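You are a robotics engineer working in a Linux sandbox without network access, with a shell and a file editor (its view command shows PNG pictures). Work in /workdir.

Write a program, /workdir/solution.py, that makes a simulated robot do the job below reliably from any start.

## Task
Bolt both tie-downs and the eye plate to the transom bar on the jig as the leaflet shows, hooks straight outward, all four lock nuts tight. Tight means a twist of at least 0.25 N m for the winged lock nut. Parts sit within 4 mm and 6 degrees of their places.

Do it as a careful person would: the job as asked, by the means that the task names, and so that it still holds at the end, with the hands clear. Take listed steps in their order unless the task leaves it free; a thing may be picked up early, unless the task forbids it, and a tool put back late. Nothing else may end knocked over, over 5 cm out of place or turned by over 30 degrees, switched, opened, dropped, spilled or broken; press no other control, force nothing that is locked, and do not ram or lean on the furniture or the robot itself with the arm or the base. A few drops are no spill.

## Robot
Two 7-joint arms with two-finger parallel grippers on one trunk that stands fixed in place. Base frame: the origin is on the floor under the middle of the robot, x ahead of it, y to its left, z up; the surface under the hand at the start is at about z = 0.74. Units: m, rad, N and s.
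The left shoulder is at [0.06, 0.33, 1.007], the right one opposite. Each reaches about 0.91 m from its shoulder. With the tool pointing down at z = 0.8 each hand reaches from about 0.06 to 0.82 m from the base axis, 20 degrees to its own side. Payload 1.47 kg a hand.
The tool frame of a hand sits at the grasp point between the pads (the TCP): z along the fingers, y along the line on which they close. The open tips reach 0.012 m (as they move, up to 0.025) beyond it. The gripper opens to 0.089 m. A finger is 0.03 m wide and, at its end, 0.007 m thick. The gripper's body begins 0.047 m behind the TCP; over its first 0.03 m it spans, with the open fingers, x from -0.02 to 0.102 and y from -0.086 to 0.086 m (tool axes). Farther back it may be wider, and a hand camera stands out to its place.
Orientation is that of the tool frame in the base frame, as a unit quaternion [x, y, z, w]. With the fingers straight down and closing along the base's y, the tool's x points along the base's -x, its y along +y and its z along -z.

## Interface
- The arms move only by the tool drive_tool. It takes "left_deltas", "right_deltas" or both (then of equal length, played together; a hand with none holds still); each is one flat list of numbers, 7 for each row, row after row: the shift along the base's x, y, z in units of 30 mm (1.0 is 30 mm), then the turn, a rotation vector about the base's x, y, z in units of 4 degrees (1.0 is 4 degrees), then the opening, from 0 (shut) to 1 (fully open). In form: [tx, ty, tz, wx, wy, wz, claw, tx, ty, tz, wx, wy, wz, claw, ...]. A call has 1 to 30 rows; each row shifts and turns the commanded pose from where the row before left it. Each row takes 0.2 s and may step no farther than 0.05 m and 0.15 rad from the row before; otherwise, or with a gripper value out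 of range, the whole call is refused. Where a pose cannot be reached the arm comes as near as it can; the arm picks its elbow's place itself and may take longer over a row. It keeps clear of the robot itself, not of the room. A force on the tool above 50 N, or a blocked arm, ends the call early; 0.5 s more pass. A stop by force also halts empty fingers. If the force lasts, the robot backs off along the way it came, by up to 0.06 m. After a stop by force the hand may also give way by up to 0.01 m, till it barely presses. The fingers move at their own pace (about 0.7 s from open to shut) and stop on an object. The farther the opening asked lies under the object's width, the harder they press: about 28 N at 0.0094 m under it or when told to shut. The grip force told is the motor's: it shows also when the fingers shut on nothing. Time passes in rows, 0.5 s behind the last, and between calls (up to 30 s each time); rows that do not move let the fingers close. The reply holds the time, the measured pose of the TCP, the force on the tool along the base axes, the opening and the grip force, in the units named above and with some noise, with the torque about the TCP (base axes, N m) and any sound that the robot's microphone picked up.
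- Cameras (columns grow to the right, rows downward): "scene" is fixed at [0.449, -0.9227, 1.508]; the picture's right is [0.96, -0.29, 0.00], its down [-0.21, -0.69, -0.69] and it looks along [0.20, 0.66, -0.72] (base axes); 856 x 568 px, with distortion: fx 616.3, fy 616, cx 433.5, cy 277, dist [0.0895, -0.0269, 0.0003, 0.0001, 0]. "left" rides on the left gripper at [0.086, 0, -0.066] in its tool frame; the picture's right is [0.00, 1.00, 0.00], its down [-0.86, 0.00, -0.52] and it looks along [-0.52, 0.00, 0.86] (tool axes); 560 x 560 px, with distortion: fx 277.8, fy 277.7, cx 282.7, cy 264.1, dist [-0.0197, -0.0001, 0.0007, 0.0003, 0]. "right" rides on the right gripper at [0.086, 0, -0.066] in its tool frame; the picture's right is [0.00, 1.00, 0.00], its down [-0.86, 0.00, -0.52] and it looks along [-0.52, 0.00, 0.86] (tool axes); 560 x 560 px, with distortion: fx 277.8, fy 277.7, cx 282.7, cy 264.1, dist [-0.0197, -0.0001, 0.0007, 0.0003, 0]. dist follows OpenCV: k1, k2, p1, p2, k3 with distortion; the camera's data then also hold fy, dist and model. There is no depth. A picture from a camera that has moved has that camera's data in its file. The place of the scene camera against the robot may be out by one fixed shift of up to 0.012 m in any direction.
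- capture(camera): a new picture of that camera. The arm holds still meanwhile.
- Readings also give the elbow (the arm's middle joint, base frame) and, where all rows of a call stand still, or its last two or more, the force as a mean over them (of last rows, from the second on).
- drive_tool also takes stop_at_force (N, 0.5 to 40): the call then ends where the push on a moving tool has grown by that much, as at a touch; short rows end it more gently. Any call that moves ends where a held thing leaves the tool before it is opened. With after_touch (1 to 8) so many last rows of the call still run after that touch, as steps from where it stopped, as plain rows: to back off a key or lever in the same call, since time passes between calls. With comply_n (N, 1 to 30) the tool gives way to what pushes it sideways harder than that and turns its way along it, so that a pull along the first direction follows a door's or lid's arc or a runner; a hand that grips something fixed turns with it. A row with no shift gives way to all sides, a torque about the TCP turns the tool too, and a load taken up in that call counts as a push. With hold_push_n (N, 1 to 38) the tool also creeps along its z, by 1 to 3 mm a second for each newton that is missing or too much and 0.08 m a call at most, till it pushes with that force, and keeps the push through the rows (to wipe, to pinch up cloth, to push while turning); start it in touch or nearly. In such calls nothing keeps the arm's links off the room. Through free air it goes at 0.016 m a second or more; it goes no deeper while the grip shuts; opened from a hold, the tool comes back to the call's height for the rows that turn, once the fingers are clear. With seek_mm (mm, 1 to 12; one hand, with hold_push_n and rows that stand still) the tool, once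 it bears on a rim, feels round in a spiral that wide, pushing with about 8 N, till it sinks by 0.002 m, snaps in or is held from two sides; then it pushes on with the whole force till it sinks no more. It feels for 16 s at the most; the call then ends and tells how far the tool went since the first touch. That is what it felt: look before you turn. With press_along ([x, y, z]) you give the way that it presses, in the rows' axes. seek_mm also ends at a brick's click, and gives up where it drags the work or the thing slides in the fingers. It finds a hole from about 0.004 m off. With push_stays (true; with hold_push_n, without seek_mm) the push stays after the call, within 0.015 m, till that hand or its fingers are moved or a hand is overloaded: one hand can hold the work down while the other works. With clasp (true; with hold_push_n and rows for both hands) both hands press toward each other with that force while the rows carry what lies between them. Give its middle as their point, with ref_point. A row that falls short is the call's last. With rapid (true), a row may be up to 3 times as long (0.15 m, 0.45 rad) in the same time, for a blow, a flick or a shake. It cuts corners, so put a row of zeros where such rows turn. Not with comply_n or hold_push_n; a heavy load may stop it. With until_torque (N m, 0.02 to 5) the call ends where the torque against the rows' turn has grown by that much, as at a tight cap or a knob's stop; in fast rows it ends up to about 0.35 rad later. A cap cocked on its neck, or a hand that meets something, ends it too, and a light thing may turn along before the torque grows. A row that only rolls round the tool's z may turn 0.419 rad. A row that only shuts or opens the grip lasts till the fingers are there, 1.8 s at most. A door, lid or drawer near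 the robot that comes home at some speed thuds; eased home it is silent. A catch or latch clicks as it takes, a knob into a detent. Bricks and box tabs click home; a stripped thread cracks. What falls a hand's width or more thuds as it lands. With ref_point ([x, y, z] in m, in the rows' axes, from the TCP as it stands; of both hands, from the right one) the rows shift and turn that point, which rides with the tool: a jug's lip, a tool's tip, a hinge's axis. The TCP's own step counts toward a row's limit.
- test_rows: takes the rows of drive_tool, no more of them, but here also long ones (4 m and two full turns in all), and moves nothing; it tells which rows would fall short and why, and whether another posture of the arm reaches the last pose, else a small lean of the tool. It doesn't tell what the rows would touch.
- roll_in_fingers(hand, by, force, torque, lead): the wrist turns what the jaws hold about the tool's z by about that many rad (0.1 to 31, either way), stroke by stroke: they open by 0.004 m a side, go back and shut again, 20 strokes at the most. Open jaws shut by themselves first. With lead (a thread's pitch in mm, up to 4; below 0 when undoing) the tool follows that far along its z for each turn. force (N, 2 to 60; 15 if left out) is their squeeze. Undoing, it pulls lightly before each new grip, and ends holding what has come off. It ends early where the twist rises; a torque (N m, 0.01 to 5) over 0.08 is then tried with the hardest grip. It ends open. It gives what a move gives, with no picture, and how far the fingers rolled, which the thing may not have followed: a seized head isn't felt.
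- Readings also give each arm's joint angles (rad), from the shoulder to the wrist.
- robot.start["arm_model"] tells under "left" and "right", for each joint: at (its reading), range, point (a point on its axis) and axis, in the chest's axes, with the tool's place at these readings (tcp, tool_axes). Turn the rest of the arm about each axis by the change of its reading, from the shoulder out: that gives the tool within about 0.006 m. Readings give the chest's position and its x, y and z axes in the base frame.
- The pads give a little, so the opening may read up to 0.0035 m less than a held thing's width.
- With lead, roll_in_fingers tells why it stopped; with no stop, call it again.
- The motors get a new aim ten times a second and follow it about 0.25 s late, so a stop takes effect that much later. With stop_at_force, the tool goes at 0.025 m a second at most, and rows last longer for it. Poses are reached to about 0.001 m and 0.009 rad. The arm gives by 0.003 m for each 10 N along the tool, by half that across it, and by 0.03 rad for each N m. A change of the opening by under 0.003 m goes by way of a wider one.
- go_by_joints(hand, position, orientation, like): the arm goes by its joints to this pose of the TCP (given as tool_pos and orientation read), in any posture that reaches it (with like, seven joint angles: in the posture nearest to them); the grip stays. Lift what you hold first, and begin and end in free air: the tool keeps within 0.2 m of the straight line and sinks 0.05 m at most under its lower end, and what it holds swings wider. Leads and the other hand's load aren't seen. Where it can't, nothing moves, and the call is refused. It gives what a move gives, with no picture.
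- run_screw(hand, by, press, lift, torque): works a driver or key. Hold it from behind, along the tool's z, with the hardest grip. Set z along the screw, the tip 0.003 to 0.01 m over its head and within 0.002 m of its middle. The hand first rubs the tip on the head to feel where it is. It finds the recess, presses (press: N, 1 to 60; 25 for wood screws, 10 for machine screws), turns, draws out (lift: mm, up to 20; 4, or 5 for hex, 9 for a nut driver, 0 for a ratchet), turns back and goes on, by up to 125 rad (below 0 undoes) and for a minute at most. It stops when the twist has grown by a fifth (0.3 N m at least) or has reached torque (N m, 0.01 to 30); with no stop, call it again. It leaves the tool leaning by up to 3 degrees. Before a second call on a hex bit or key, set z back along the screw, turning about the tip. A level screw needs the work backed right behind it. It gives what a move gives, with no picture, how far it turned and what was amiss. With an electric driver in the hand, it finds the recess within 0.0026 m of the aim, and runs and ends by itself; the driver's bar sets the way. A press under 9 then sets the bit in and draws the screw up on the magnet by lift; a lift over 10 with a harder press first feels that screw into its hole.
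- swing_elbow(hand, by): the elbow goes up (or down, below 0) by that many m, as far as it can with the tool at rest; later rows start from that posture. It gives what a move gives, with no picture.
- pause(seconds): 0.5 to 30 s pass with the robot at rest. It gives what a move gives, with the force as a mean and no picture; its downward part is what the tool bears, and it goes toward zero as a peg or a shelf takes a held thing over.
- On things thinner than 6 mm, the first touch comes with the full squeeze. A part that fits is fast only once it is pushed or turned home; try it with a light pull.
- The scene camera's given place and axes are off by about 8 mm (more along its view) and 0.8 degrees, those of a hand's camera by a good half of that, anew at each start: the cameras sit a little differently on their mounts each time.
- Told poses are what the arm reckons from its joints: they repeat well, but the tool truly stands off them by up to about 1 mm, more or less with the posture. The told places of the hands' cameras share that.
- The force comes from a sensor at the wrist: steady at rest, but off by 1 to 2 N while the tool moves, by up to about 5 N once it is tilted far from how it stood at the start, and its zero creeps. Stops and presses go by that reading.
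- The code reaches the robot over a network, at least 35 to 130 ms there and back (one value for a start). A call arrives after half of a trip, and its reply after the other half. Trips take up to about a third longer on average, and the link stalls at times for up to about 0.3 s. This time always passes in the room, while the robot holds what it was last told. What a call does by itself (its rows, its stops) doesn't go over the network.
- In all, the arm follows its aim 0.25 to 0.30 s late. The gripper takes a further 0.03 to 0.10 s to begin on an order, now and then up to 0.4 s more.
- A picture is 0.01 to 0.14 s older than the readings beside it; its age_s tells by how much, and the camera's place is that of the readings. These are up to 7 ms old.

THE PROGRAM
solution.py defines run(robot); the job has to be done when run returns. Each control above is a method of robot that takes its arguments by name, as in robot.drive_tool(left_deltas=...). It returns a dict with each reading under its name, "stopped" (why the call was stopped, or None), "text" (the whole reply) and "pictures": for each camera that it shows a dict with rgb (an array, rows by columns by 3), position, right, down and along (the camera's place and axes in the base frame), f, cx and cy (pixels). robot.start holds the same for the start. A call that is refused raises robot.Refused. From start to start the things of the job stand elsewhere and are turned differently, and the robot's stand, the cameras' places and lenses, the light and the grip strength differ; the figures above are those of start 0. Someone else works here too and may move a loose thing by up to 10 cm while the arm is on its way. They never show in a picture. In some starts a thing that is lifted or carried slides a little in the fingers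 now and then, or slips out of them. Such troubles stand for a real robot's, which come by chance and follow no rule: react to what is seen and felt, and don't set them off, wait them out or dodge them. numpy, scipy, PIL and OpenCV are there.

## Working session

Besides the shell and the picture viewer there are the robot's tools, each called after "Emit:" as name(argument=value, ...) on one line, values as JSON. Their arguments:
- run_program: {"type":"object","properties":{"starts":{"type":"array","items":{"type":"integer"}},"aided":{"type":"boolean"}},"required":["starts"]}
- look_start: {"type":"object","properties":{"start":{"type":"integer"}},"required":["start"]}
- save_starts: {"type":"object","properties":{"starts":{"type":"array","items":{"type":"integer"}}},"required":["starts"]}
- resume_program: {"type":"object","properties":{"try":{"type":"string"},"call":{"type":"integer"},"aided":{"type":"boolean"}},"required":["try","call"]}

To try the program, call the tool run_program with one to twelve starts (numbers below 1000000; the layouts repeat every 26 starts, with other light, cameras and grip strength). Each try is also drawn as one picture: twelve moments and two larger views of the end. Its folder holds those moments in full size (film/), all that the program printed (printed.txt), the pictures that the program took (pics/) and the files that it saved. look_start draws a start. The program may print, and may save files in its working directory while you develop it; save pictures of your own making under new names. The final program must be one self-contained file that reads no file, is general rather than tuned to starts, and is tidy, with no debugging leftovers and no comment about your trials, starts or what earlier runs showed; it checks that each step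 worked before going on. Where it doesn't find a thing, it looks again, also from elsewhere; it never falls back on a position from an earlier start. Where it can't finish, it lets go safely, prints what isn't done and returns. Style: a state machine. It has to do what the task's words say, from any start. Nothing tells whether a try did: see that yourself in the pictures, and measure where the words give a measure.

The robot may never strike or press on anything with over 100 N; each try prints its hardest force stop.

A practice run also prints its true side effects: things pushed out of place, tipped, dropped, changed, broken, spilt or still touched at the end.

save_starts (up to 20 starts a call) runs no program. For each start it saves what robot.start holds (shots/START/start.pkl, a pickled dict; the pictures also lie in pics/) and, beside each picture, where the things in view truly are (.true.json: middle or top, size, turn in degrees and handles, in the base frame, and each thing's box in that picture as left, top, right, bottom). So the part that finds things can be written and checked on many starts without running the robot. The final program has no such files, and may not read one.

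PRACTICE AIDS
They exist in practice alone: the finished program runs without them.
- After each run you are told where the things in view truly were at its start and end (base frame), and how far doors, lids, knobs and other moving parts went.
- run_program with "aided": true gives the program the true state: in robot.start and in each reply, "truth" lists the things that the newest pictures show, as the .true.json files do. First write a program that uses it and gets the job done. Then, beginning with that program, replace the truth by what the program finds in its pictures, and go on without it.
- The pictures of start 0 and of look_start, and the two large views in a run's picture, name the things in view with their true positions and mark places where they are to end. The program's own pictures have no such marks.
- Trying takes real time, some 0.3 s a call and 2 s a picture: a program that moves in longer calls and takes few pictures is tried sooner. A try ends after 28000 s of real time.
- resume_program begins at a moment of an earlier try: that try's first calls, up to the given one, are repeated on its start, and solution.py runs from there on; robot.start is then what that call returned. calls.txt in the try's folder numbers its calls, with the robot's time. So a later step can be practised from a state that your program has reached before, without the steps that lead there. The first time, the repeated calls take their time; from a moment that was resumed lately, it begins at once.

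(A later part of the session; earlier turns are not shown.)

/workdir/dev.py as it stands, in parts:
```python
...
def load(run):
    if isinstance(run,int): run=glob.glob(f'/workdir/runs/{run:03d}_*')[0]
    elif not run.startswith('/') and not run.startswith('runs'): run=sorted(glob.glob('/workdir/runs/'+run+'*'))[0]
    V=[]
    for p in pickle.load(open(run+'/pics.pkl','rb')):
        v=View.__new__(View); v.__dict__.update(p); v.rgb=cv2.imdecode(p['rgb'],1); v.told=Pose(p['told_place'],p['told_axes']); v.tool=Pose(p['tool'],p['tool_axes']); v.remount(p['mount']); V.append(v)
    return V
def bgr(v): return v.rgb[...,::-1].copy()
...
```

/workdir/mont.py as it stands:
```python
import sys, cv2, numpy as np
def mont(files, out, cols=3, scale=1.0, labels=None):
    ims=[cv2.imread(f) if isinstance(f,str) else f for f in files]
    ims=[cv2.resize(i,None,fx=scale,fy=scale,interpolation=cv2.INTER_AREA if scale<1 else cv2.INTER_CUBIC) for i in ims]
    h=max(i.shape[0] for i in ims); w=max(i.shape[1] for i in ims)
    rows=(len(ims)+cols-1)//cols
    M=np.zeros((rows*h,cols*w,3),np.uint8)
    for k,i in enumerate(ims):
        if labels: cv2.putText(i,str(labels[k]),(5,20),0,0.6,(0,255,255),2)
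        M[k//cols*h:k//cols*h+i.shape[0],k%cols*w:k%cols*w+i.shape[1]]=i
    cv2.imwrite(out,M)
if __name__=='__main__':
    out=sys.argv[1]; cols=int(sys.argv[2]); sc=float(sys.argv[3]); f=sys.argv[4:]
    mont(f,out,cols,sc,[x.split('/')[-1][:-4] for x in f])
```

Emit:
run_program(starts=[27,28,29,30,31,32,33,34,35,36,39,50], aided=true)

```text
start 27: the program ran to its end; ended at 295 s after 194 calls; force stops 0; side effects: none; picture: runs/016_start27/film.png
truly, at the start (base frame, m): short hex bolt middle [0.6, 0.162, 0.777], turned -98.0 degrees; wide backing washer middle [0.66, 0.424, 0.76], turned -93.0 degrees; small gold washer middle [0.559, -0.101, 0.76], turned -97.0 degrees; short hex bolt middle [0.594, 0.121, 0.777], turned -98.0 degrees; wide backing washer middle [0.657, 0.374, 0.76], turned -93.0 degrees; small gold washer middle [0.553, -0.144, 0.76], turned -97.0 degrees; short hex bolt middle [0.588, 0.079, 0.777], turned -98.0 degrees; wide backing washer middle [0.654, 0.324, 0.76], turned -93.0 degrees; small gold washer middle [0.548, -0.187, 0.76], turned -97.0 degrees; short hex bolt middle [0.582, 0.037, 0.777], turned -98.0 degrees; wide backing washer middle [0.651, 0.275, 0.76], turned -93.0 degrees; small gold washer middle [0.542, -0.229, 0.76], turned -97.0 degrees; transom bar middle [0.803, 0.044, 0.759], turned -94.0 degrees; gold eye plate middle [0.676, -0.254, 0.761], turned -143.0 degrees; retractable tie-down middle [0.813, 0.436, 0.771], turned 175.0 degrees; retractable tie-down middle [0.74, -0.415, 0.771], turned 0.0 degrees
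truly, at the end (base frame, m): short hex bolt middle [0.685, 0.105, 0.785], turned -90.0 degrees; wide backing washer middle [0.684, 0.106, 0.761], turned -99.0 degrees; small gold washer middle [0.559, -0.101, 0.76], turned -97.0 degrees; short hex bolt middle [0.685, 0.033, 0.785], turned -90.0 degrees; wide backing washer middle [0.684, 0.033, 0.761], turned -130.0 degrees; small gold washer middle [0.553, -0.144, 0.76], turned -97.0 degrees; short hex bolt middle [0.685, -0.063, 0.785], turned -90.0 degrees; wide backing washer middle [0.684, -0.062, 0.761], turned -139.0 degrees; small gold washer middle [0.548, -0.187, 0.76], turned -97.0 degrees; small gold washer middle [0.542, -0.229, 0.76], turned -97.0 degrees; transom bar middle [0.803, 0.044, 0.759], turned -94.0 degrees; gold eye plate middle [0.676, -0.254, 0.761], turned -143.0 degrees; retractable tie-down middle [0.813, 0.436, 0.771], turned 175.0 degrees; retractable tie-down middle [0.74, -0.415, 0.771], turned 0.0 degrees; winged lock nut middle [0.669, -0.491, 0.751], turned 118.0 degrees; winged lock nut middle [0.59, -0.443, 0.751], turned 87.0 degrees
[46 93s] touch [-0.3   0.09  4.8 ] [-0.2 -0.4 -0.2]
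[66 117s] touch [ 0.36 -0.3   4.7 ] [-0.5  0.3 -0.2]
[86 141s] touch [ 0.19 -0.26  4.9 ] [-0.6 -0.4 -0.3]
real 450 sim 294.6 calls 194 pics 69

start 28: the program ran to its end; ended at 297 s after 194 calls; force stops 0; side effects: none; picture: runs/016_start28/film.png
truly, at the start (base frame, m): short hex bolt middle [0.549, 0.092, 0.777], turned -81.0 degrees; wide backing washer middle [0.564, 0.365, 0.76], turned -104.0 degrees; small gold washer middle [0.584, -0.103, 0.76], turned -81.0 degrees; short hex bolt middle [0.555, 0.05, 0.777], turned -81.0 degrees; wide backing washer middle [0.552, 0.316, 0.76], turned -104.0 degrees; small gold washer middle [0.59, -0.146, 0.76], turned -81.0 degrees; short hex bolt middle [0.561, 0.009, 0.777], turned -81.0 degrees; wide backing washer middle [0.54, 0.268, 0.76], turned -104.0 degrees; small gold washer middle [0.597, -0.188, 0.76], turned -81.0 degrees; short hex bolt middle [0.568, -0.033, 0.777], turned -81.0 degrees; wide backing washer middle [0.527, 0.219, 0.76], turned -104.0 degrees; small gold washer middle [0.603, -0.231, 0.76], turned -81.0 degrees; transom bar middle [0.842, 0.002, 0.759], turned 98.0 degrees; gold eye plate middle [0.87, -0.43, 0.761], turned -109.0 degrees; retractable tie-down middle [0.719, 0.389, 0.771], turned 85.0 degrees; retractable tie-down middle [0.75, -0.518, 0.771], turned -84.0 degrees
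truly, at the end (base frame, m): short hex bolt middle [0.685, 0.055, 0.785], turned -90.0 degrees; wide backing washer middle [0.686, 0.055, 0.761], turned -110.0 degrees; small gold washer middle [0.584, -0.103, 0.76], turned -81.0 degrees; short hex bolt middle [0.685, -0.017, 0.785], turned -90.0 degrees; wide backing washer middle [0.686, -0.017, 0.761], turned -139.0 degrees; small gold washer middle [0.59, -0.146, 0.76], turned -81.0 degrees; short hex bolt middle [0.685, -0.113, 0.785], turned -89.0 degrees; wide backing washer middle [0.685, -0.114, 0.761], turned -161.0 degrees; small gold washer middle [0.597, -0.188, 0.76], turned -81.0 degrees; small gold washer middle [0.603, -0.231, 0.76], turned -81.0 degrees; transom bar middle [0.842, 0.002, 0.759], turned 98.0 degrees; gold eye plate middle [0.87, -0.43, 0.761], turned -109.0 degrees; retractable tie-down middle [0.719, 0.389, 0.771], turned 85.0 degrees; retractable tie-down middle [0.75, -0.518, 0.771], turned -84.0 degrees; winged lock nut middle [0.533, -0.356, 0.751], turned 119.0 degrees; winged lock nut middle [0.6, -0.31, 0.751], turned -99.0 degrees
[65 117s] touch [-0.03  0.37  4.99] [0.  0.  0.4]
real 484 sim 297.2 calls 194 pics 69

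start 29: the program ran to its end; ended at 317 s after 196 calls; force stops 0; side effects: none; picture: runs/016_start29/film.png
truly, at the start (base frame, m): short hex bolt middle [0.569, 0.058, 0.777], turned -88.0 degrees; wide backing washer middle [0.673, 0.279, 0.76], turned -94.0 degrees; small gold washer middle [0.603, -0.184, 0.76], turned -85.0 degrees; short hex bolt middle [0.571, 0.016, 0.777], turned -88.0 degrees; wide backing washer middle [0.67, 0.229, 0.76], turned -94.0 degrees; small gold washer middle [0.606, -0.227, 0.76], turned -85.0 degrees; short hex bolt middle [0.573, -0.026, 0.777], turned -88.0 degrees; wide backing washer middle [0.666, 0.179, 0.76], turned -94.0 degrees; small gold washer middle [0.61, -0.269, 0.76], turned -85.0 degrees; short hex bolt middle [0.575, -0.068, 0.777], turned -88.0 degrees; wide backing washer middle [0.663, 0.129, 0.76], turned -94.0 degrees; small gold washer middle [0.613, -0.312, 0.76], turned -85.0 degrees; transom bar middle [0.864, -0.192, 0.759], turned -90.0 degrees; gold eye plate middle [0.758, -0.378, 0.761], turned 125.0 degrees; retractable tie-down middle [0.79, 0.3, 0.771], turned 98.0 degrees; retractable tie-down middle [0.761, -0.516, 0.771], turned 180.0 degrees
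truly, at the end (base frame, m): short hex bolt middle [0.735, 0.005, 0.785], turned -90.0 degrees; wide backing washer middle [0.814, -0.009, 0.755], turned 4.0 degrees; small gold washer middle [0.603, -0.184, 0.76], turned -85.0 degrees; short hex bolt middle [0.735, -0.067, 0.785], turned -90.0 degrees; wide backing washer middle [0.736, -0.067, 0.761], turned -108.0 degrees; small gold washer middle [0.606, -0.227, 0.76], turned -85.0 degrees; short hex bolt middle [0.735, -0.163, 0.785], turned -90.0 degrees; wide backing washer middle [0.735, -0.162, 0.761], turned -139.0 degrees; small gold washer middle [0.61, -0.269, 0.76], turned -85.0 degrees; short hex bolt middle [0.735, -0.235, 0.785], turned -90.0 degrees; wide backing washer middle [0.735, -0.235, 0.761], turned -160.0 degrees; small gold washer middle [0.613, -0.312, 0.76], turned -85.0 degrees; transom bar middle [0.864, -0.192, 0.759], turned -90.0 degrees; gold eye plate middle [0.758, -0.378, 0.761], turned 125.0 degrees; retractable tie-down middle [0.79, 0.3, 0.771], turned 98.0 degrees; retractable tie-down middle [0.761, -0.516, 0.771], turned 180.0 degrees
[66 125s] touch [-0.37  0.43  5.99] [-0.3 -0.4 -0.3]
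[172 288s] touch [-0.27  0.18  4.51] [0.  0.6 0.4]
[192 314s] touch [ 0.57 -1.13 56.8 ] [0.2 0.5 0.6]
[196 317s] wide washer after [  0.72 -71.52   1.2 ] 0 40.00
real 481 sim 317.0 calls 196 pics 69

start 30: the program ran to its end; ended at 306 s after 193 calls; force stops 0; side effects: none; picture: runs/016_start30/film.png
truly, at the start (base frame, m): short hex bolt middle [0.611, 0.205, 0.777], turned -104.0 degrees; wide backing washer middle [0.604, 0.477, 0.76], turned -110.0 degrees; small gold washer middle [0.542, 0.011, 0.76], turned -83.0 degrees; short hex bolt middle [0.601, 0.164, 0.777], turned -104.0 degrees; wide backing washer middle [0.587, 0.43, 0.76], turned -110.0 degrees; small gold washer middle [0.547, -0.032, 0.76], turned -83.0 degrees; short hex bolt middle [0.591, 0.123, 0.777], turned -104.0 degrees; wide backing washer middle [0.569, 0.383, 0.76], turned -110.0 degrees; small gold washer middle [0.552, -0.075, 0.76], turned -83.0 degrees; short hex bolt middle [0.58, 0.083, 0.777], turned -104.0 degrees; wide backing washer middle [0.552, 0.336, 0.76], turned -110.0 degrees; small gold washer middle [0.557, -0.118, 0.76], turned -83.0 degrees; transom bar middle [0.794, 0.106, 0.759], turned 86.0 degrees; gold eye plate middle [0.576, -0.372, 0.761], turned 24.0 degrees; retractable tie-down middle [0.761, 0.479, 0.771], turned -139.0 degrees; retractable tie-down middle [0.88, -0.372, 0.771], turned 12.0 degrees
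truly, at the end (base frame, m): short hex bolt middle [0.685, 0.155, 0.785], turned -91.0 degrees; wide backing washer middle [0.686, 0.155, 0.761], turned -127.0 degrees; small gold washer middle [0.542, 0.011, 0.76], turned -83.0 degrees; short hex bolt middle [0.685, 0.083, 0.785], turned -90.0 degrees; wide backing washer middle [0.686, 0.084, 0.761], turned -161.0 degrees; small gold washer middle [0.547, -0.032, 0.76], turned -83.0 degrees; short hex bolt middle [0.685, -0.013, 0.785], turned -90.0 degrees; wide backing washer middle [0.685, -0.013, 0.761], turned 159.0 degrees; small gold washer middle [0.552, -0.075, 0.76], turned -83.0 degrees; wide backing washer middle [0.686, -0.085, 0.761], turned 159.0 degrees; small gold washer middle [0.557, -0.118, 0.76], turned -83.0 degrees; transom bar middle [0.794, 0.106, 0.759], turned 86.0 degrees; gold eye plate middle [0.576, -0.372, 0.761], turned 24.0 degrees; retractable tie-down middle [0.761, 0.479, 0.771], turned -139.0 degrees; retractable tie-down middle [0.88, -0.372, 0.771], turned 12.0 degrees; winged lock nut middle [0.51, -0.21, 0.751], turned 33.0 degrees
[32 78s] bolt hover [-0.1   2.48 -0.5 ] 0 21.50
[92 156s] bolt hover [-0.09  2.35 -0.5 ] 0 21.50
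[106 172s] touch [ 0.53 -1.22  4.23] [-0.5  0.  -0.3]
real 498 sim 305.8 calls 193 pics 69

start 31: the program ran to its end; ended at 299 s after 195 calls; force stops 0; side effects: none; picture: runs/016_start31/film.png
truly, at the start (base frame, m): short hex bolt middle [0.574, 0.02, 0.777], turned -100.0 degrees; wide backing washer middle [0.634, 0.243, 0.76], turned -109.0 degrees; small gold washer middle [0.555, -0.223, 0.76], turned -89.0 degrees; short hex bolt middle [0.567, -0.022, 0.777], turned -100.0 degrees; wide backing washer middle [0.618, 0.195, 0.76], turned -109.0 degrees; small gold washer middle [0.556, -0.266, 0.76], turned -89.0 degrees; short hex bolt middle [0.559, -0.063, 0.777], turned -100.0 degrees; wide backing washer middle [0.601, 0.148, 0.76], turned -109.0 degrees; small gold washer middle [0.557, -0.309, 0.76], turned -89.0 degrees; short hex bolt middle [0.551, -0.104, 0.777], turned -100.0 degrees; wide backing washer middle [0.585, 0.101, 0.76], turned -109.0 degrees; small gold washer middle [0.557, -0.352, 0.76], turned -89.0 degrees; transom bar middle [0.813, -0.163, 0.759], turned 89.0 degrees; gold eye plate middle [0.769, -0.482, 0.761], turned 4.0 degrees; retractable tie-down middle [0.762, 0.25, 0.771], turned -57.0 degrees; retractable tie-down middle [0.767, -0.559, 0.771], turned 4.0 degrees
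truly, at the end (base frame, m): short hex bolt middle [0.685, -0.045, 0.785], turned -90.0 degrees; wide backing washer middle [0.686, -0.045, 0.761], turned -139.0 degrees; small gold washer middle [0.555, -0.223, 0.76], turned -89.0 degrees; short hex bolt middle [0.685, -0.117, 0.785], turned -88.0 degrees; wide backing washer middle [0.686, -0.117, 0.761], turned -160.0 degrees; small gold washer middle [0.556, -0.266, 0.76], turned -89.0 degrees; short hex bolt middle [0.685, -0.213, 0.785], turned -90.0 degrees; wide backing washer middle [0.686, -0.214, 0.761], turned -160.0 degrees; small gold washer middle [0.557, -0.309, 0.76], turned -89.0 degrees; short hex bolt middle [0.685, -0.285, 0.785], turned -149.0 degrees; wide backing washer middle [0.686, -0.286, 0.761], turned -160.0 degrees; small gold washer middle [0.557, -0.352, 0.76], turned -89.0 degrees; transom bar middle [0.813, -0.163, 0.759], turned 89.0 degrees; gold eye plate middle [0.769, -0.482, 0.761], turned 4.0 degrees; retractable tie-down middle [0.762, 0.25, 0.771], turned -57.0 degrees; retractable tie-down middle [0.767, -0.559, 0.771], turned 4.0 degrees
[45 93s] touch [-0.04  0.11  4.31] [ 0.5  0.2 -1.1]
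[65 116s] touch [-0.13  0.02  4.47] [ 0.1  0.3 -1. ]
[85 139s] touch [ 0.24 -0.04  4.71] [ 0.3  0.5 -0.9]
real 496 sim 299.0 calls 195 pics 69

start 32: the program ran to its end; ended at 305 s after 195 calls; force stops 0; side effects: none; picture: runs/016_start32/film.png
truly, at the start (base frame, m): short hex bolt middle [0.552, 0.127, 0.777], turned -96.0 degrees; wide backing washer middle [0.569, 0.364, 0.76], turned -81.0 degrees; small gold washer middle [0.55, -0.062, 0.76], turned -86.0 degrees; short hex bolt middle [0.547, 0.085, 0.777], turned -96.0 degrees; wide backing washer middle [0.577, 0.315, 0.76], turned -81.0 degrees; small gold washer middle [0.554, -0.105, 0.76], turned -86.0 degrees; short hex bolt middle [0.543, 0.044, 0.777], turned -96.0 degrees; wide backing washer middle [0.585, 0.265, 0.76], turned -81.0 degrees; small gold washer middle [0.557, -0.148, 0.76], turned -86.0 degrees; short hex bolt middle [0.539, 0.002, 0.777], turned -96.0 degrees; wide backing washer middle [0.592, 0.216, 0.76], turned -81.0 degrees; small gold washer middle [0.56, -0.191, 0.76], turned -86.0 degrees; transom bar middle [0.818, 0.092, 0.759], turned 82.0 degrees; gold eye plate middle [0.623, -0.076, 0.761], turned 94.0 degrees; retractable tie-down middle [0.684, 0.312, 0.771], turned 80.0 degrees; retractable tie-down middle [0.736, -0.47, 0.771], turned -17.0 degrees
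truly, at the end (base frame, m): short hex bolt middle [0.685, 0.055, 0.785], turned -90.0 degrees; wide backing washer middle [0.686, 0.054, 0.761], turned -81.0 degrees; small gold washer middle [0.55, -0.062, 0.76], turned -86.0 degrees; short hex bolt middle [0.685, -0.017, 0.785], turned -90.0 degrees; wide backing washer middle [0.686, -0.017, 0.761], turned -70.0 degrees; small gold washer middle [0.554, -0.105, 0.76], turned -86.0 degrees; short hex bolt middle [0.685, -0.113, 0.785], turned -90.0 degrees; wide backing washer middle [0.685, -0.113, 0.761], turned -70.0 degrees; small gold washer middle [0.557, -0.148, 0.76], turned -86.0 degrees; short hex bolt middle [0.685, -0.185, 0.785], turned -90.0 degrees; wide backing washer middle [0.685, -0.184, 0.761], turned -150.0 degrees; small gold washer middle [0.56, -0.191, 0.76], turned -86.0 degrees; transom bar middle [0.818, 0.092, 0.759], turned 82.0 degrees; gold eye plate middle [0.623, -0.076, 0.761], turned 94.0 degrees; retractable tie-down middle [0.684, 0.312, 0.771], turned 80.0 degrees; retractable tie-down middle [0.736, -0.47, 0.771], turned -17.0 degrees
[65 117s] touch [ 0.27 -0.37  5.19] [-0.1  0.2  0.2]
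[106 168s] touch [-0.38 -0.17  4.61] [-0.5  0.1 -0.6]
real 485 sim 304.5 calls 195 pics 69

start 33: the program ran to its end; ended at 315 s after 197 calls; force stops 0; side effects: none; picture: runs/016_start33/film.png
truly, at the start (base frame, m): short hex bolt middle [0.585, 0.111, 0.777], turned -111.0 degrees; wide backing washer middle [0.604, 0.399, 0.76], turned -104.0 degrees; small gold washer middle [0.572, -0.144, 0.76], turned -92.0 degrees; short hex bolt middle [0.57, 0.072, 0.777], turned -111.0 degrees; wide backing washer middle [0.592, 0.351, 0.76], turned -104.0 degrees; small gold washer middle [0.57, -0.187, 0.76], turned -92.0 degrees; short hex bolt middle [0.555, 0.033, 0.777], turned -111.0 degrees; wide backing washer middle [0.58, 0.302, 0.76], turned -104.0 degrees; small gold washer middle [0.569, -0.23, 0.76], turned -92.0 degrees; short hex bolt middle [0.539, -0.006, 0.777], turned -111.0 degrees; wide backing washer middle [0.568, 0.254, 0.76], turned -104.0 degrees; small gold washer middle [0.567, -0.273, 0.76], turned -92.0 degrees; transom bar middle [0.8, -0.063, 0.759], turned -99.0 degrees; gold eye plate middle [0.744, -0.375, 0.761], turned -6.0 degrees; retractable tie-down middle [0.709, 0.363, 0.771], turned 101.0 degrees; retractable tie-down middle [0.805, -0.476, 0.771], turned 9.0 degrees
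truly, at the end (base frame, m): short hex bolt middle [0.685, 0.055, 0.785], turned -90.0 degrees; wide backing washer middle [0.686, 0.054, 0.761], turned -110.0 degrees; small gold washer middle [0.572, -0.144, 0.76], turned -92.0 degrees; short hex bolt middle [0.685, -0.017, 0.785], turned -150.0 degrees; wide backing washer middle [0.686, -0.017, 0.761], turned -139.0 degrees; small gold washer middle [0.57, -0.187, 0.76], turned -92.0 degrees; short hex bolt middle [0.685, -0.113, 0.785], turned -150.0 degrees; wide backing washer middle [0.685, -0.113, 0.761], turned -139.0 degrees; small gold washer middle [0.569, -0.23, 0.76], turned -92.0 degrees; short hex bolt middle [0.685, -0.186, 0.785], turned -150.0 degrees; wide backing washer middle [0.686, -0.186, 0.761], turned -161.0 degrees; small gold washer middle [0.567, -0.273, 0.76], turned -92.0 degrees; transom bar middle [0.8, -0.063, 0.759], turned -99.0 degrees; gold eye plate middle [0.744, -0.375, 0.761], turned -6.0 degrees; retractable tie-down middle [0.709, 0.363, 0.771], turned 101.0 degrees; retractable tie-down middle [0.805, -0.476, 0.771], turned 9.0 degrees
[46 95s] touch [0.32 0.26 5.13] [-0.6 -0.1 -0.1]
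[86 147s] touch [ 0.42 -0.14  4.7 ] [-0.6  0.2 -0.1]
[107 174s] touch [0.63 0.73 5.91] [-0.5  0.4  0.5]
real 496 sim 314.6 calls 197 pics 69

start 34: the program ran to its end; ended at 295 s after 192 calls; force stops 0; side effects: none; picture: runs/016_start34/film.png
truly, at the start (base frame, m): short hex bolt middle [0.533, 0.038, 0.777], turned -67.0 degrees; wide backing washer middle [0.567, 0.346, 0.76], turned -89.0 degrees; small gold washer middle [0.547, -0.175, 0.76], turned -78.0 degrees; short hex bolt middle [0.549, -0.001, 0.777], turned -67.0 degrees; wide backing washer middle [0.568, 0.296, 0.76], turned -89.0 degrees; small gold washer middle [0.556, -0.217, 0.76], turned -78.0 degrees; short hex bolt middle [0.566, -0.04, 0.777], turned -67.0 degrees; wide backing washer middle [0.569, 0.246, 0.76], turned -89.0 degrees; small gold washer middle [0.565, -0.259, 0.76], turned -78.0 degrees; short hex bolt middle [0.582, -0.078, 0.777], turned -67.0 degrees; wide backing washer middle [0.569, 0.196, 0.76], turned -89.0 degrees; small gold washer middle [0.575, -0.301, 0.76], turned -78.0 degrees; transom bar middle [0.812, -0.058, 0.759], turned -91.0 degrees; gold eye plate middle [0.728, -0.624, 0.761], turned -9.0 degrees; retractable tie-down middle [0.645, 0.246, 0.771], turned -87.0 degrees; retractable tie-down middle [0.785, -0.489, 0.771], turned 7.0 degrees
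truly, at the end (base frame, m): short hex bolt middle [0.685, 0.005, 0.785], turned -90.0 degrees; wide backing washer middle [0.686, 0.005, 0.761], turned -120.0 degrees; small gold washer middle [0.547, -0.175, 0.76], turned -78.0 degrees; short hex bolt middle [0.685, -0.067, 0.785], turned -90.0 degrees; wide backing washer middle [0.686, -0.067, 0.761], turned -139.0 degrees; small gold washer middle [0.556, -0.217, 0.76], turned -78.0 degrees; short hex bolt middle [0.685, -0.165, 0.764], turned -71.0 degrees; wide backing washer middle [0.677, -0.146, 0.757], turned -175.0 degrees; small gold washer middle [0.565, -0.259, 0.76], turned -78.0 degrees; short hex bolt middle [0.685, -0.235, 0.785], turned -90.0 degrees; wide backing washer middle [0.685, -0.234, 0.761], turned -161.0 degrees; small gold washer middle [0.575, -0.301, 0.76], turned -78.0 degrees; transom bar middle [0.812, -0.058, 0.759], turned -91.0 degrees; gold eye plate middle [0.728, -0.624, 0.761], turned -9.0 degrees; retractable tie-down middle [0.667, 0.317, 0.771], turned -81.0 degrees; retractable tie-down middle [0.785, -0.489, 0.771], turned 7.0 degrees
[32 76s] bolt hover [ 0.1  -2.51 -0.5 ] 0 21.60
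[51 99s] bolt hover [ 0.6  -3.13 -0.5 ] 0 21.20
[58 107s] bolt lift [  0.36  -1.06 -12.2 ] 0 8.80
[60 111s] bolt look [  0.17  -0.98 -11.3 ] 1 8.80
[64 115s] bolt above [-8.41 -2.96 -9.38] 26 8.80
[65 117s] touch [0.71 0.44 3.7 ] [-1.   0.2  0. ]
[66 117s] bolt touch [-9.93 -2.98 -9.8 ] 28 8.80
[69 120s] bolt after [ -1.15  -3.63 -21.1 ] 90 17.90
[71 123s] bolt hover [ 0.1  -2.76 -0.5 ] 0 22.00
[85 141s] touch [0.67 0.01 5.01] [-0.6  0.   0. ]
[91 146s] bolt hover [ 0.6  -2.38 -0.5 ] 0 21.20
[126 197s] touch [0.46 0.63 2.59] [-1.   0.3  0.1]
[127 197s] wide washer touch [-0.61 -0.25 -0.39] 4 30.40
[145 226s] touch [0.68 0.59 9.7 ] [-0.5  0.4  0.1]
[149 230s] wide washer after [-8.15 16.37 -2.8 ] 32 39.60
real 456 sim 295.2 calls 192 pics 69

start 35: the program ran to its end; ended at 308 s after 197 calls; force stops 0; side effects: none; picture: runs/016_start35/film.png
truly, at the start (base frame, m): short hex bolt middle [0.541, 0.112, 0.777], turned -97.0 degrees; wide backing washer middle [0.609, 0.394, 0.76], turned -81.0 degrees; small gold washer middle [0.577, -0.104, 0.76], turned -85.0 degrees; short hex bolt middle [0.536, 0.07, 0.777], turned -97.0 degrees; wide backing washer middle [0.617, 0.345, 0.76], turned -81.0 degrees; small gold washer middle [0.581, -0.147, 0.76], turned -85.0 degrees; short hex bolt middle [0.531, 0.028, 0.777], turned -97.0 degrees; wide backing washer middle [0.625, 0.295, 0.76], turned -81.0 degrees; small gold washer middle [0.584, -0.19, 0.76], turned -85.0 degrees; short hex bolt middle [0.526, -0.013, 0.777], turned -97.0 degrees; wide backing washer middle [0.633, 0.246, 0.76], turned -81.0 degrees; small gold washer middle [0.588, -0.233, 0.76], turned -85.0 degrees; transom bar middle [0.825, -0.061, 0.759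], turned -86.0 degrees; gold eye plate middle [0.56, -0.339, 0.761], turned -66.0 degrees; retractable tie-down middle [0.798, 0.34, 0.771], turned -113.0 degrees; retractable tie-down middle [0.792, -0.385, 0.771], turned -8.0 degrees
truly, at the end (base frame, m): short hex bolt middle [0.685, 0.055, 0.785], turned -90.0 degrees; wide backing washer middle [0.685, 0.055, 0.761], turned -90.0 degrees; small gold washer middle [0.577, -0.104, 0.76], turned -85.0 degrees; short hex bolt middle [0.685, -0.017, 0.785], turned -90.0 degrees; wide backing washer middle [0.686, -0.017, 0.761], turned -69.0 degrees; small gold washer middle [0.581, -0.147, 0.76], turned -85.0 degrees; short hex bolt middle [0.685, -0.113, 0.785], turned -90.0 degrees; wide backing washer middle [0.686, -0.114, 0.761], turned -70.0 degrees; small gold washer middle [0.584, -0.19, 0.76], turned -85.0 degrees; small gold washer middle [0.588, -0.233, 0.76], turned -85.0 degrees; transom bar middle [0.825, -0.061, 0.759], turned -86.0 degrees; gold eye plate middle [0.56, -0.339, 0.761], turned -66.0 degrees; retractable tie-down middle [0.798, 0.34, 0.771], turned -113.0 degrees; retractable tie-down middle [0.792, -0.385, 0.771], turned -8.0 degrees; winged lock nut middle [0.74, -0.116, 0.751], turned 84.0 degrees; winged lock nut middle [0.718, -0.549, 0.751], turned 45.0 degrees
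[46 94s] touch [-0.02  0.14  4.33] [-0.4 -0.2  0.2]
[86 142s] touch [ 0.42 -0.09  5.02] [-0.3  0.   0.4]
[107 170s] touch [ 0.54 -0.07  5.29] [-1.   0.4 -0.6]
real 498 sim 307.9 calls 197 pics 69

start 36: the program ran to its end; ended at 306 s after 194 calls; force stops 0; side effects: none; picture: runs/016_start36/film.png
truly, at the start (base frame, m): short hex bolt middle [0.586, 0.042, 0.777], turned -86.0 degrees; wide backing washer middle [0.59, 0.278, 0.76], turned -82.0 degrees; small gold washer middle [0.572, -0.198, 0.76], turned -100.0 degrees; short hex bolt middle [0.588, 0.0, 0.777], turned -86.0 degrees; wide backing washer middle [0.597, 0.228, 0.76], turned -82.0 degrees; small gold washer middle [0.565, -0.24, 0.76], turned -100.0 degrees; short hex bolt middle [0.591, -0.042, 0.777], turned -86.0 degrees; wide backing washer middle [0.603, 0.179, 0.76], turned -82.0 degrees; small gold washer middle [0.557, -0.283, 0.76], turned -100.0 degrees; short hex bolt middle [0.594, -0.084, 0.777], turned -86.0 degrees; wide backing washer middle [0.61, 0.129, 0.76], turned -82.0 degrees; small gold washer middle [0.549, -0.325, 0.76], turned -100.0 degrees; transom bar middle [0.786, -0.192, 0.759], turned -92.0 degrees; gold eye plate middle [0.865, -0.191, 0.761], turned -86.0 degrees; retractable tie-down middle [0.827, 0.227, 0.771], turned -11.0 degrees; retractable tie-down middle [0.712, -0.566, 0.771], turned -135.0 degrees
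truly, at the end (base frame, m): short hex bolt middle [0.685, 0.005, 0.785], turned -88.0 degrees; wide backing washer middle [0.685, 0.005, 0.761], turned -110.0 degrees; small gold washer middle [0.572, -0.198, 0.76], turned -100.0 degrees; short hex bolt middle [0.685, -0.067, 0.785], turned -90.0 degrees; wide backing washer middle [0.686, -0.067, 0.761], turned -70.0 degrees; small gold washer middle [0.565, -0.24, 0.76], turned -100.0 degrees; short hex bolt middle [0.685, -0.163, 0.785], turned -90.0 degrees; wide backing washer middle [0.685, -0.164, 0.761], turned -161.0 degrees; small gold washer middle [0.557, -0.283, 0.76], turned -100.0 degrees; short hex bolt middle [0.685, -0.236, 0.785], turned -90.0 degrees; wide backing washer middle [0.686, -0.236, 0.761], turned -161.0 degrees; small gold washer middle [0.549, -0.325, 0.76], turned -100.0 degrees; transom bar middle [0.786, -0.192, 0.759], turned -92.0 degrees; gold eye plate middle [0.865, -0.191, 0.761], turned -86.0 degrees; retractable tie-down middle [0.827, 0.227, 0.771], turned -11.0 degrees; retractable tie-down middle [0.712, -0.566, 0.771], turned -135.0 degrees
[86 146s] touch [-0.1  -0.13  4.31] [-0.3  0.2 -0.3]
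[106 169s] touch [0.03 0.15 4.9 ] [-0.3 -0.3  0.3]
real 492 sim 306.0 calls 194 pics 69

start 39: the program ran to its end; ended at 310 s after 197 calls; force stops 0; side effects: none; picture: runs/016_start39/film.png
truly, at the start (base frame, m): short hex bolt middle [0.621, 0.122, 0.777], turned -72.0 degrees; wide backing washer middle [0.683, 0.348, 0.76], turned -102.0 degrees; small gold washer middle [0.648, -0.136, 0.76], turned -96.0 degrees; short hex bolt middle [0.634, 0.082, 0.777], turned -72.0 degrees; wide backing washer middle [0.673, 0.299, 0.76], turned -102.0 degrees; small gold washer middle [0.643, -0.178, 0.76], turned -96.0 degrees; short hex bolt middle [0.646, 0.042, 0.777], turned -72.0 degrees; wide backing washer middle [0.663, 0.25, 0.76], turned -102.0 degrees; small gold washer middle [0.639, -0.221, 0.76], turned -96.0 degrees; short hex bolt middle [0.659, 0.002, 0.777], turned -72.0 degrees; wide backing washer middle [0.652, 0.201, 0.76], turned -102.0 degrees; small gold washer middle [0.634, -0.264, 0.76], turned -96.0 degrees; transom bar middle [0.839, -0.036, 0.759], turned -77.0 degrees; gold eye plate middle [0.586, -0.464, 0.761], turned 64.0 degrees; retractable tie-down middle [0.774, 0.39, 0.771], turned -96.0 degrees; retractable tie-down middle [0.812, -0.456, 0.771], turned -34.0 degrees
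truly, at the end (base frame, m): short hex bolt middle [0.735, 0.055, 0.785], turned -90.0 degrees; wide backing washer middle [0.734, 0.055, 0.761], turned -99.0 degrees; small gold washer middle [0.648, -0.136, 0.76], turned -96.0 degrees; short hex bolt middle [0.735, -0.017, 0.785], turned -90.0 degrees; wide backing washer middle [0.735, -0.017, 0.761], turned -129.0 degrees; small gold washer middle [0.643, -0.178, 0.76], turned -96.0 degrees; short hex bolt middle [0.735, -0.114, 0.785], turned -90.0 degrees; wide backing washer middle [0.735, -0.114, 0.761], turned -120.0 degrees; small gold washer middle [0.639, -0.221, 0.76], turned -96.0 degrees; short hex bolt middle [0.735, -0.186, 0.785], turned -90.0 degrees; wide backing washer middle [0.736, -0.186, 0.761], turned -140.0 degrees; small gold washer middle [0.634, -0.264, 0.76], turned -96.0 degrees; transom bar middle [0.839, -0.036, 0.759], turned -77.0 degrees; gold eye plate middle [0.586, -0.464, 0.761], turned 64.0 degrees; retractable tie-down middle [0.774, 0.39, 0.771], turned -96.0 degrees; retractable tie-down middle [0.812, -0.456, 0.771], turned -34.0 degrees
[107 172s] touch [0.41 0.13 5.12] [0.5 0.1 0.4]
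real 491 sim 309.4 calls 197 pics 69

start 50: the program ran to its end; ended at 298 s after 194 calls; force stops 0; side effects: none; picture: runs/016_start50/film.png
truly, at the start (base frame, m): short hex bolt middle [0.577, 0.006, 0.777], turned -92.0 degrees; wide backing washer middle [0.642, 0.151, 0.76], turned -86.0 degrees; small gold washer middle [0.605, -0.186, 0.76], turned -104.0 degrees; short hex bolt middle [0.575, -0.036, 0.777], turned -92.0 degrees; wide backing washer middle [0.645, 0.101, 0.76], turned -86.0 degrees; small gold washer middle [0.595, -0.228, 0.76], turned -104.0 degrees; short hex bolt middle [0.574, -0.078, 0.777], turned -92.0 degrees; wide backing washer middle [0.648, 0.051, 0.76], turned -86.0 degrees; small gold washer middle [0.584, -0.27, 0.76], turned -104.0 degrees; short hex bolt middle [0.572, -0.12, 0.777], turned -92.0 degrees; wide backing washer middle [0.652, 0.001, 0.76], turned -86.0 degrees; small gold washer middle [0.574, -0.311, 0.76], turned -104.0 degrees; transom bar middle [0.911, -0.185, 0.759], turned -93.0 degrees; gold eye plate middle [0.707, -0.462, 0.761], turned -158.0 degrees; retractable tie-down middle [0.763, 0.228, 0.771], turned 65.0 degrees; retractable tie-down middle [0.782, -0.627, 0.771], turned 36.0 degrees
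truly, at the end (base frame, m): short hex bolt middle [0.735, -0.045, 0.785], turned -90.0 degrees; wide backing washer middle [0.734, -0.046, 0.761], turned -129.0 degrees; small gold washer middle [0.605, -0.186, 0.76], turned -104.0 degrees; short hex bolt middle [0.734, -0.119, 0.764], turned -62.0 degrees; wide backing washer middle [0.718, -0.093, 0.749], turned -172.0 degrees; small gold washer middle [0.595, -0.228, 0.76], turned -104.0 degrees; short hex bolt middle [0.735, -0.213, 0.785], turned -90.0 degrees; wide backing washer middle [0.736, -0.214, 0.761], turned -160.0 degrees; small gold washer middle [0.584, -0.27, 0.76], turned -104.0 degrees; short hex bolt middle [0.735, -0.286, 0.785], turned -90.0 degrees; wide backing washer middle [0.736, -0.286, 0.761], turned -160.0 degrees; small gold washer middle [0.574, -0.311, 0.76], turned -104.0 degrees; transom bar middle [0.911, -0.185, 0.759], turned -93.0 degrees; gold eye plate middle [0.707, -0.462, 0.761], turned -158.0 degrees; retractable tie-down middle [0.763, 0.228, 0.771], turned 65.0 degrees; retractable tie-down middle [0.782, -0.627, 0.771], turned 36.0 degrees
[79 132s] bolt lift [  0.96  -0.19 -11.8 ] 1 9.10
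[81 136s] bolt look [  0.8    0.37 -10.89] 1 9.10
[85 140s] bolt above [-6.56 -2.83 -9.85] 23 9.10
[86 142s] touch [1.52 1.05 6.2 ] [-0.1  0.  -0.4]
[87 142s] bolt touch [-8.31 -3.85 -9.3 ] 27 9.10
[90 145s] bolt after [  0.18  -1.8  -21.1 ] 90 17.90
[169 264s] touch [0.24 0.93 9.3 ] [-0.4  0.1  0.5]
[173 268s] wide washer after [-15.82  24.2  -10.8 ] 0 40.00
real 477 sim 297.8 calls 194 pics 69
```

```bash
cd /workdir && grep -n "" runs/016_start34/log.txt | sed -n 12,24p | cut -c1-170; grep -A9 "bolt hover" runs/016_start50/log.txt | sed -n 22,32p | cut -c1-170; grep -h "lift" runs/016_*/log.txt | awk '{print $3,$(NF-2),$NF}' | sort | uniq -c | sort -k2 | head -50 | column -c 200; sed -n 55,60p runs/016_start34/calls.txt; tail -12 runs/016_start29/log.txt | cut -c1-170
```

```text
12:[45 93s] touch [ 0.57 -0.97  0.61] [ 0.  -0.3  0.5]
13:[46 93s] bolt touch [-0.63  0.98  0.29] 1 9.20
14:[49 96s] bolt after [-0.15 -0.63 -0.1 ] 0 17.20
15:[49 96s] ---- bolt right (-0.8 4.3 60.1 y-80.0 t20.0) 1
16:[51 99s] bolt hover [ 0.6  -3.13 -0.5 ] 0 21.20
17:[51 99s] hover (565.4 -36.9 746.0 y113.1 t0.0) (565.6 -38.6 746.0 y113.1 t0.0) 0.72
18:[56 105s] bolt grip [ 0.36 -1.36  0.5 ] 0 9.20
19:[58 107s] bolt lift [  0.36  -1.06 -12.2 ] 0 8.80
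20:[60 111s] bolt look [  0.17  -0.98 -11.3 ] 1 8.80
21:[64 115s] bolt above [-8.41 -2.96 -9.38] 26 8.80
22:[65 117s]   stopped: stopped in row 7 (right hand): the force on the tool changed by as much as was asked; the commanded pose now lies on the row's line, as far along 
23:[65 117s] touch [0.71 0.44 3.7 ] [-1.   0.2  0. ]
24:[66 117s] bolt touch [-9.93 -2.98 -9.8 ] 28 8.80
--
[72 125s] bolt hover [ 0.68  0.23 -0.5 ] 0 21.10
[72 125s] hover (574.3 -36.2 746.0 y88.2 t0.0) (573.8 -35.7 746.0 y88.2 t0.0) 0.70
[77 130s] bolt grip [ 1.16 -0.29  0.5 ] 0 9.10
[79 132s] bolt lift [  0.96  -0.19 -11.8 ] 1 9.10
[81 136s] bolt look [  0.8    0.37 -10.89] 1 9.10
[85 140s] bolt above [-6.56 -2.83 -9.85] 23 9.10
[86 142s]   stopped: stopped in row 7 (right hand): the force on the tool changed by as much as was asked; the commanded pose now lies on the row's line, as far along as 
[86 142s] touch [1.52 1.05 6.2 ] [-0.1  0.  -0.4]
[87 142s] bolt touch [-8.31 -3.85 -9.3 ] 27 9.10
[90 145s] bolt after [  0.18  -1.8  -21.1 ] 90 17.90
55 104.9 s drive_tool
56 105.0 s capture
57 107.0 s drive_tool
58 107.0 s capture
59 110.9 s drive_tool
60 111.0 s capture
[176 291s] wide washer after [0.77 0.48 1.2 ] 0 40.00
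[176 291s] ---- wide washer left (0.0 3.3 21.7 y-90.0 t20.0) 3
[178 295s] wide washer hover [0.68 0.36 0.  ] 0 40.90
[178 295s] hover (671.3 278.6 759.0 y86.3 t0.0) (670.5 278.4 759.0 y86.3 t0.0) 0.96
[183 301s] wide washer grip [1.47 0.59 1.  ] 1 30.40
[185 303s] wide washer lift [ 1.37 -0.01  1.5 ] 1 30.40
[187 307s] wide washer look [ 1.62 -0.04  0.89] 0 30.40
[191 311s] wide washer above [ 1.55 -0.19  1.6 ] 0 30.40
[192 314s]   stopped: stopped in row 7 (left hand): the force on the tool changed by as much as was asked; the commanded pose now lies on the row's line, as far along as 
[192 314s] touch [ 0.57 -1.13 56.8 ] [0.2 0.5 0.6]
[193 314s] wide washer touch [ 2.15 -0.39  1.4 ] 0 30.40
[196 317s] wide washer after [  0.72 -71.52   1.2 ] 0 40.00bash: column: command not found
```

```bash
cd /workdir && cat > t.py <<'E'
from dev import *
S=[]
for r in ('016_start34','016_start50'):
    V=load(r); k=[i for i,v in enumerate(V) if v.tag=='bolt grip'][1 if r.endswith('34') else 2]
    S+=V[k:k+3]
mont([bgr(v)[200:420,170:390] for v in S],'view/a.png',3,2.0,[v.tag for v in S])
E
python3 t.py
```

```text
(no output)
```

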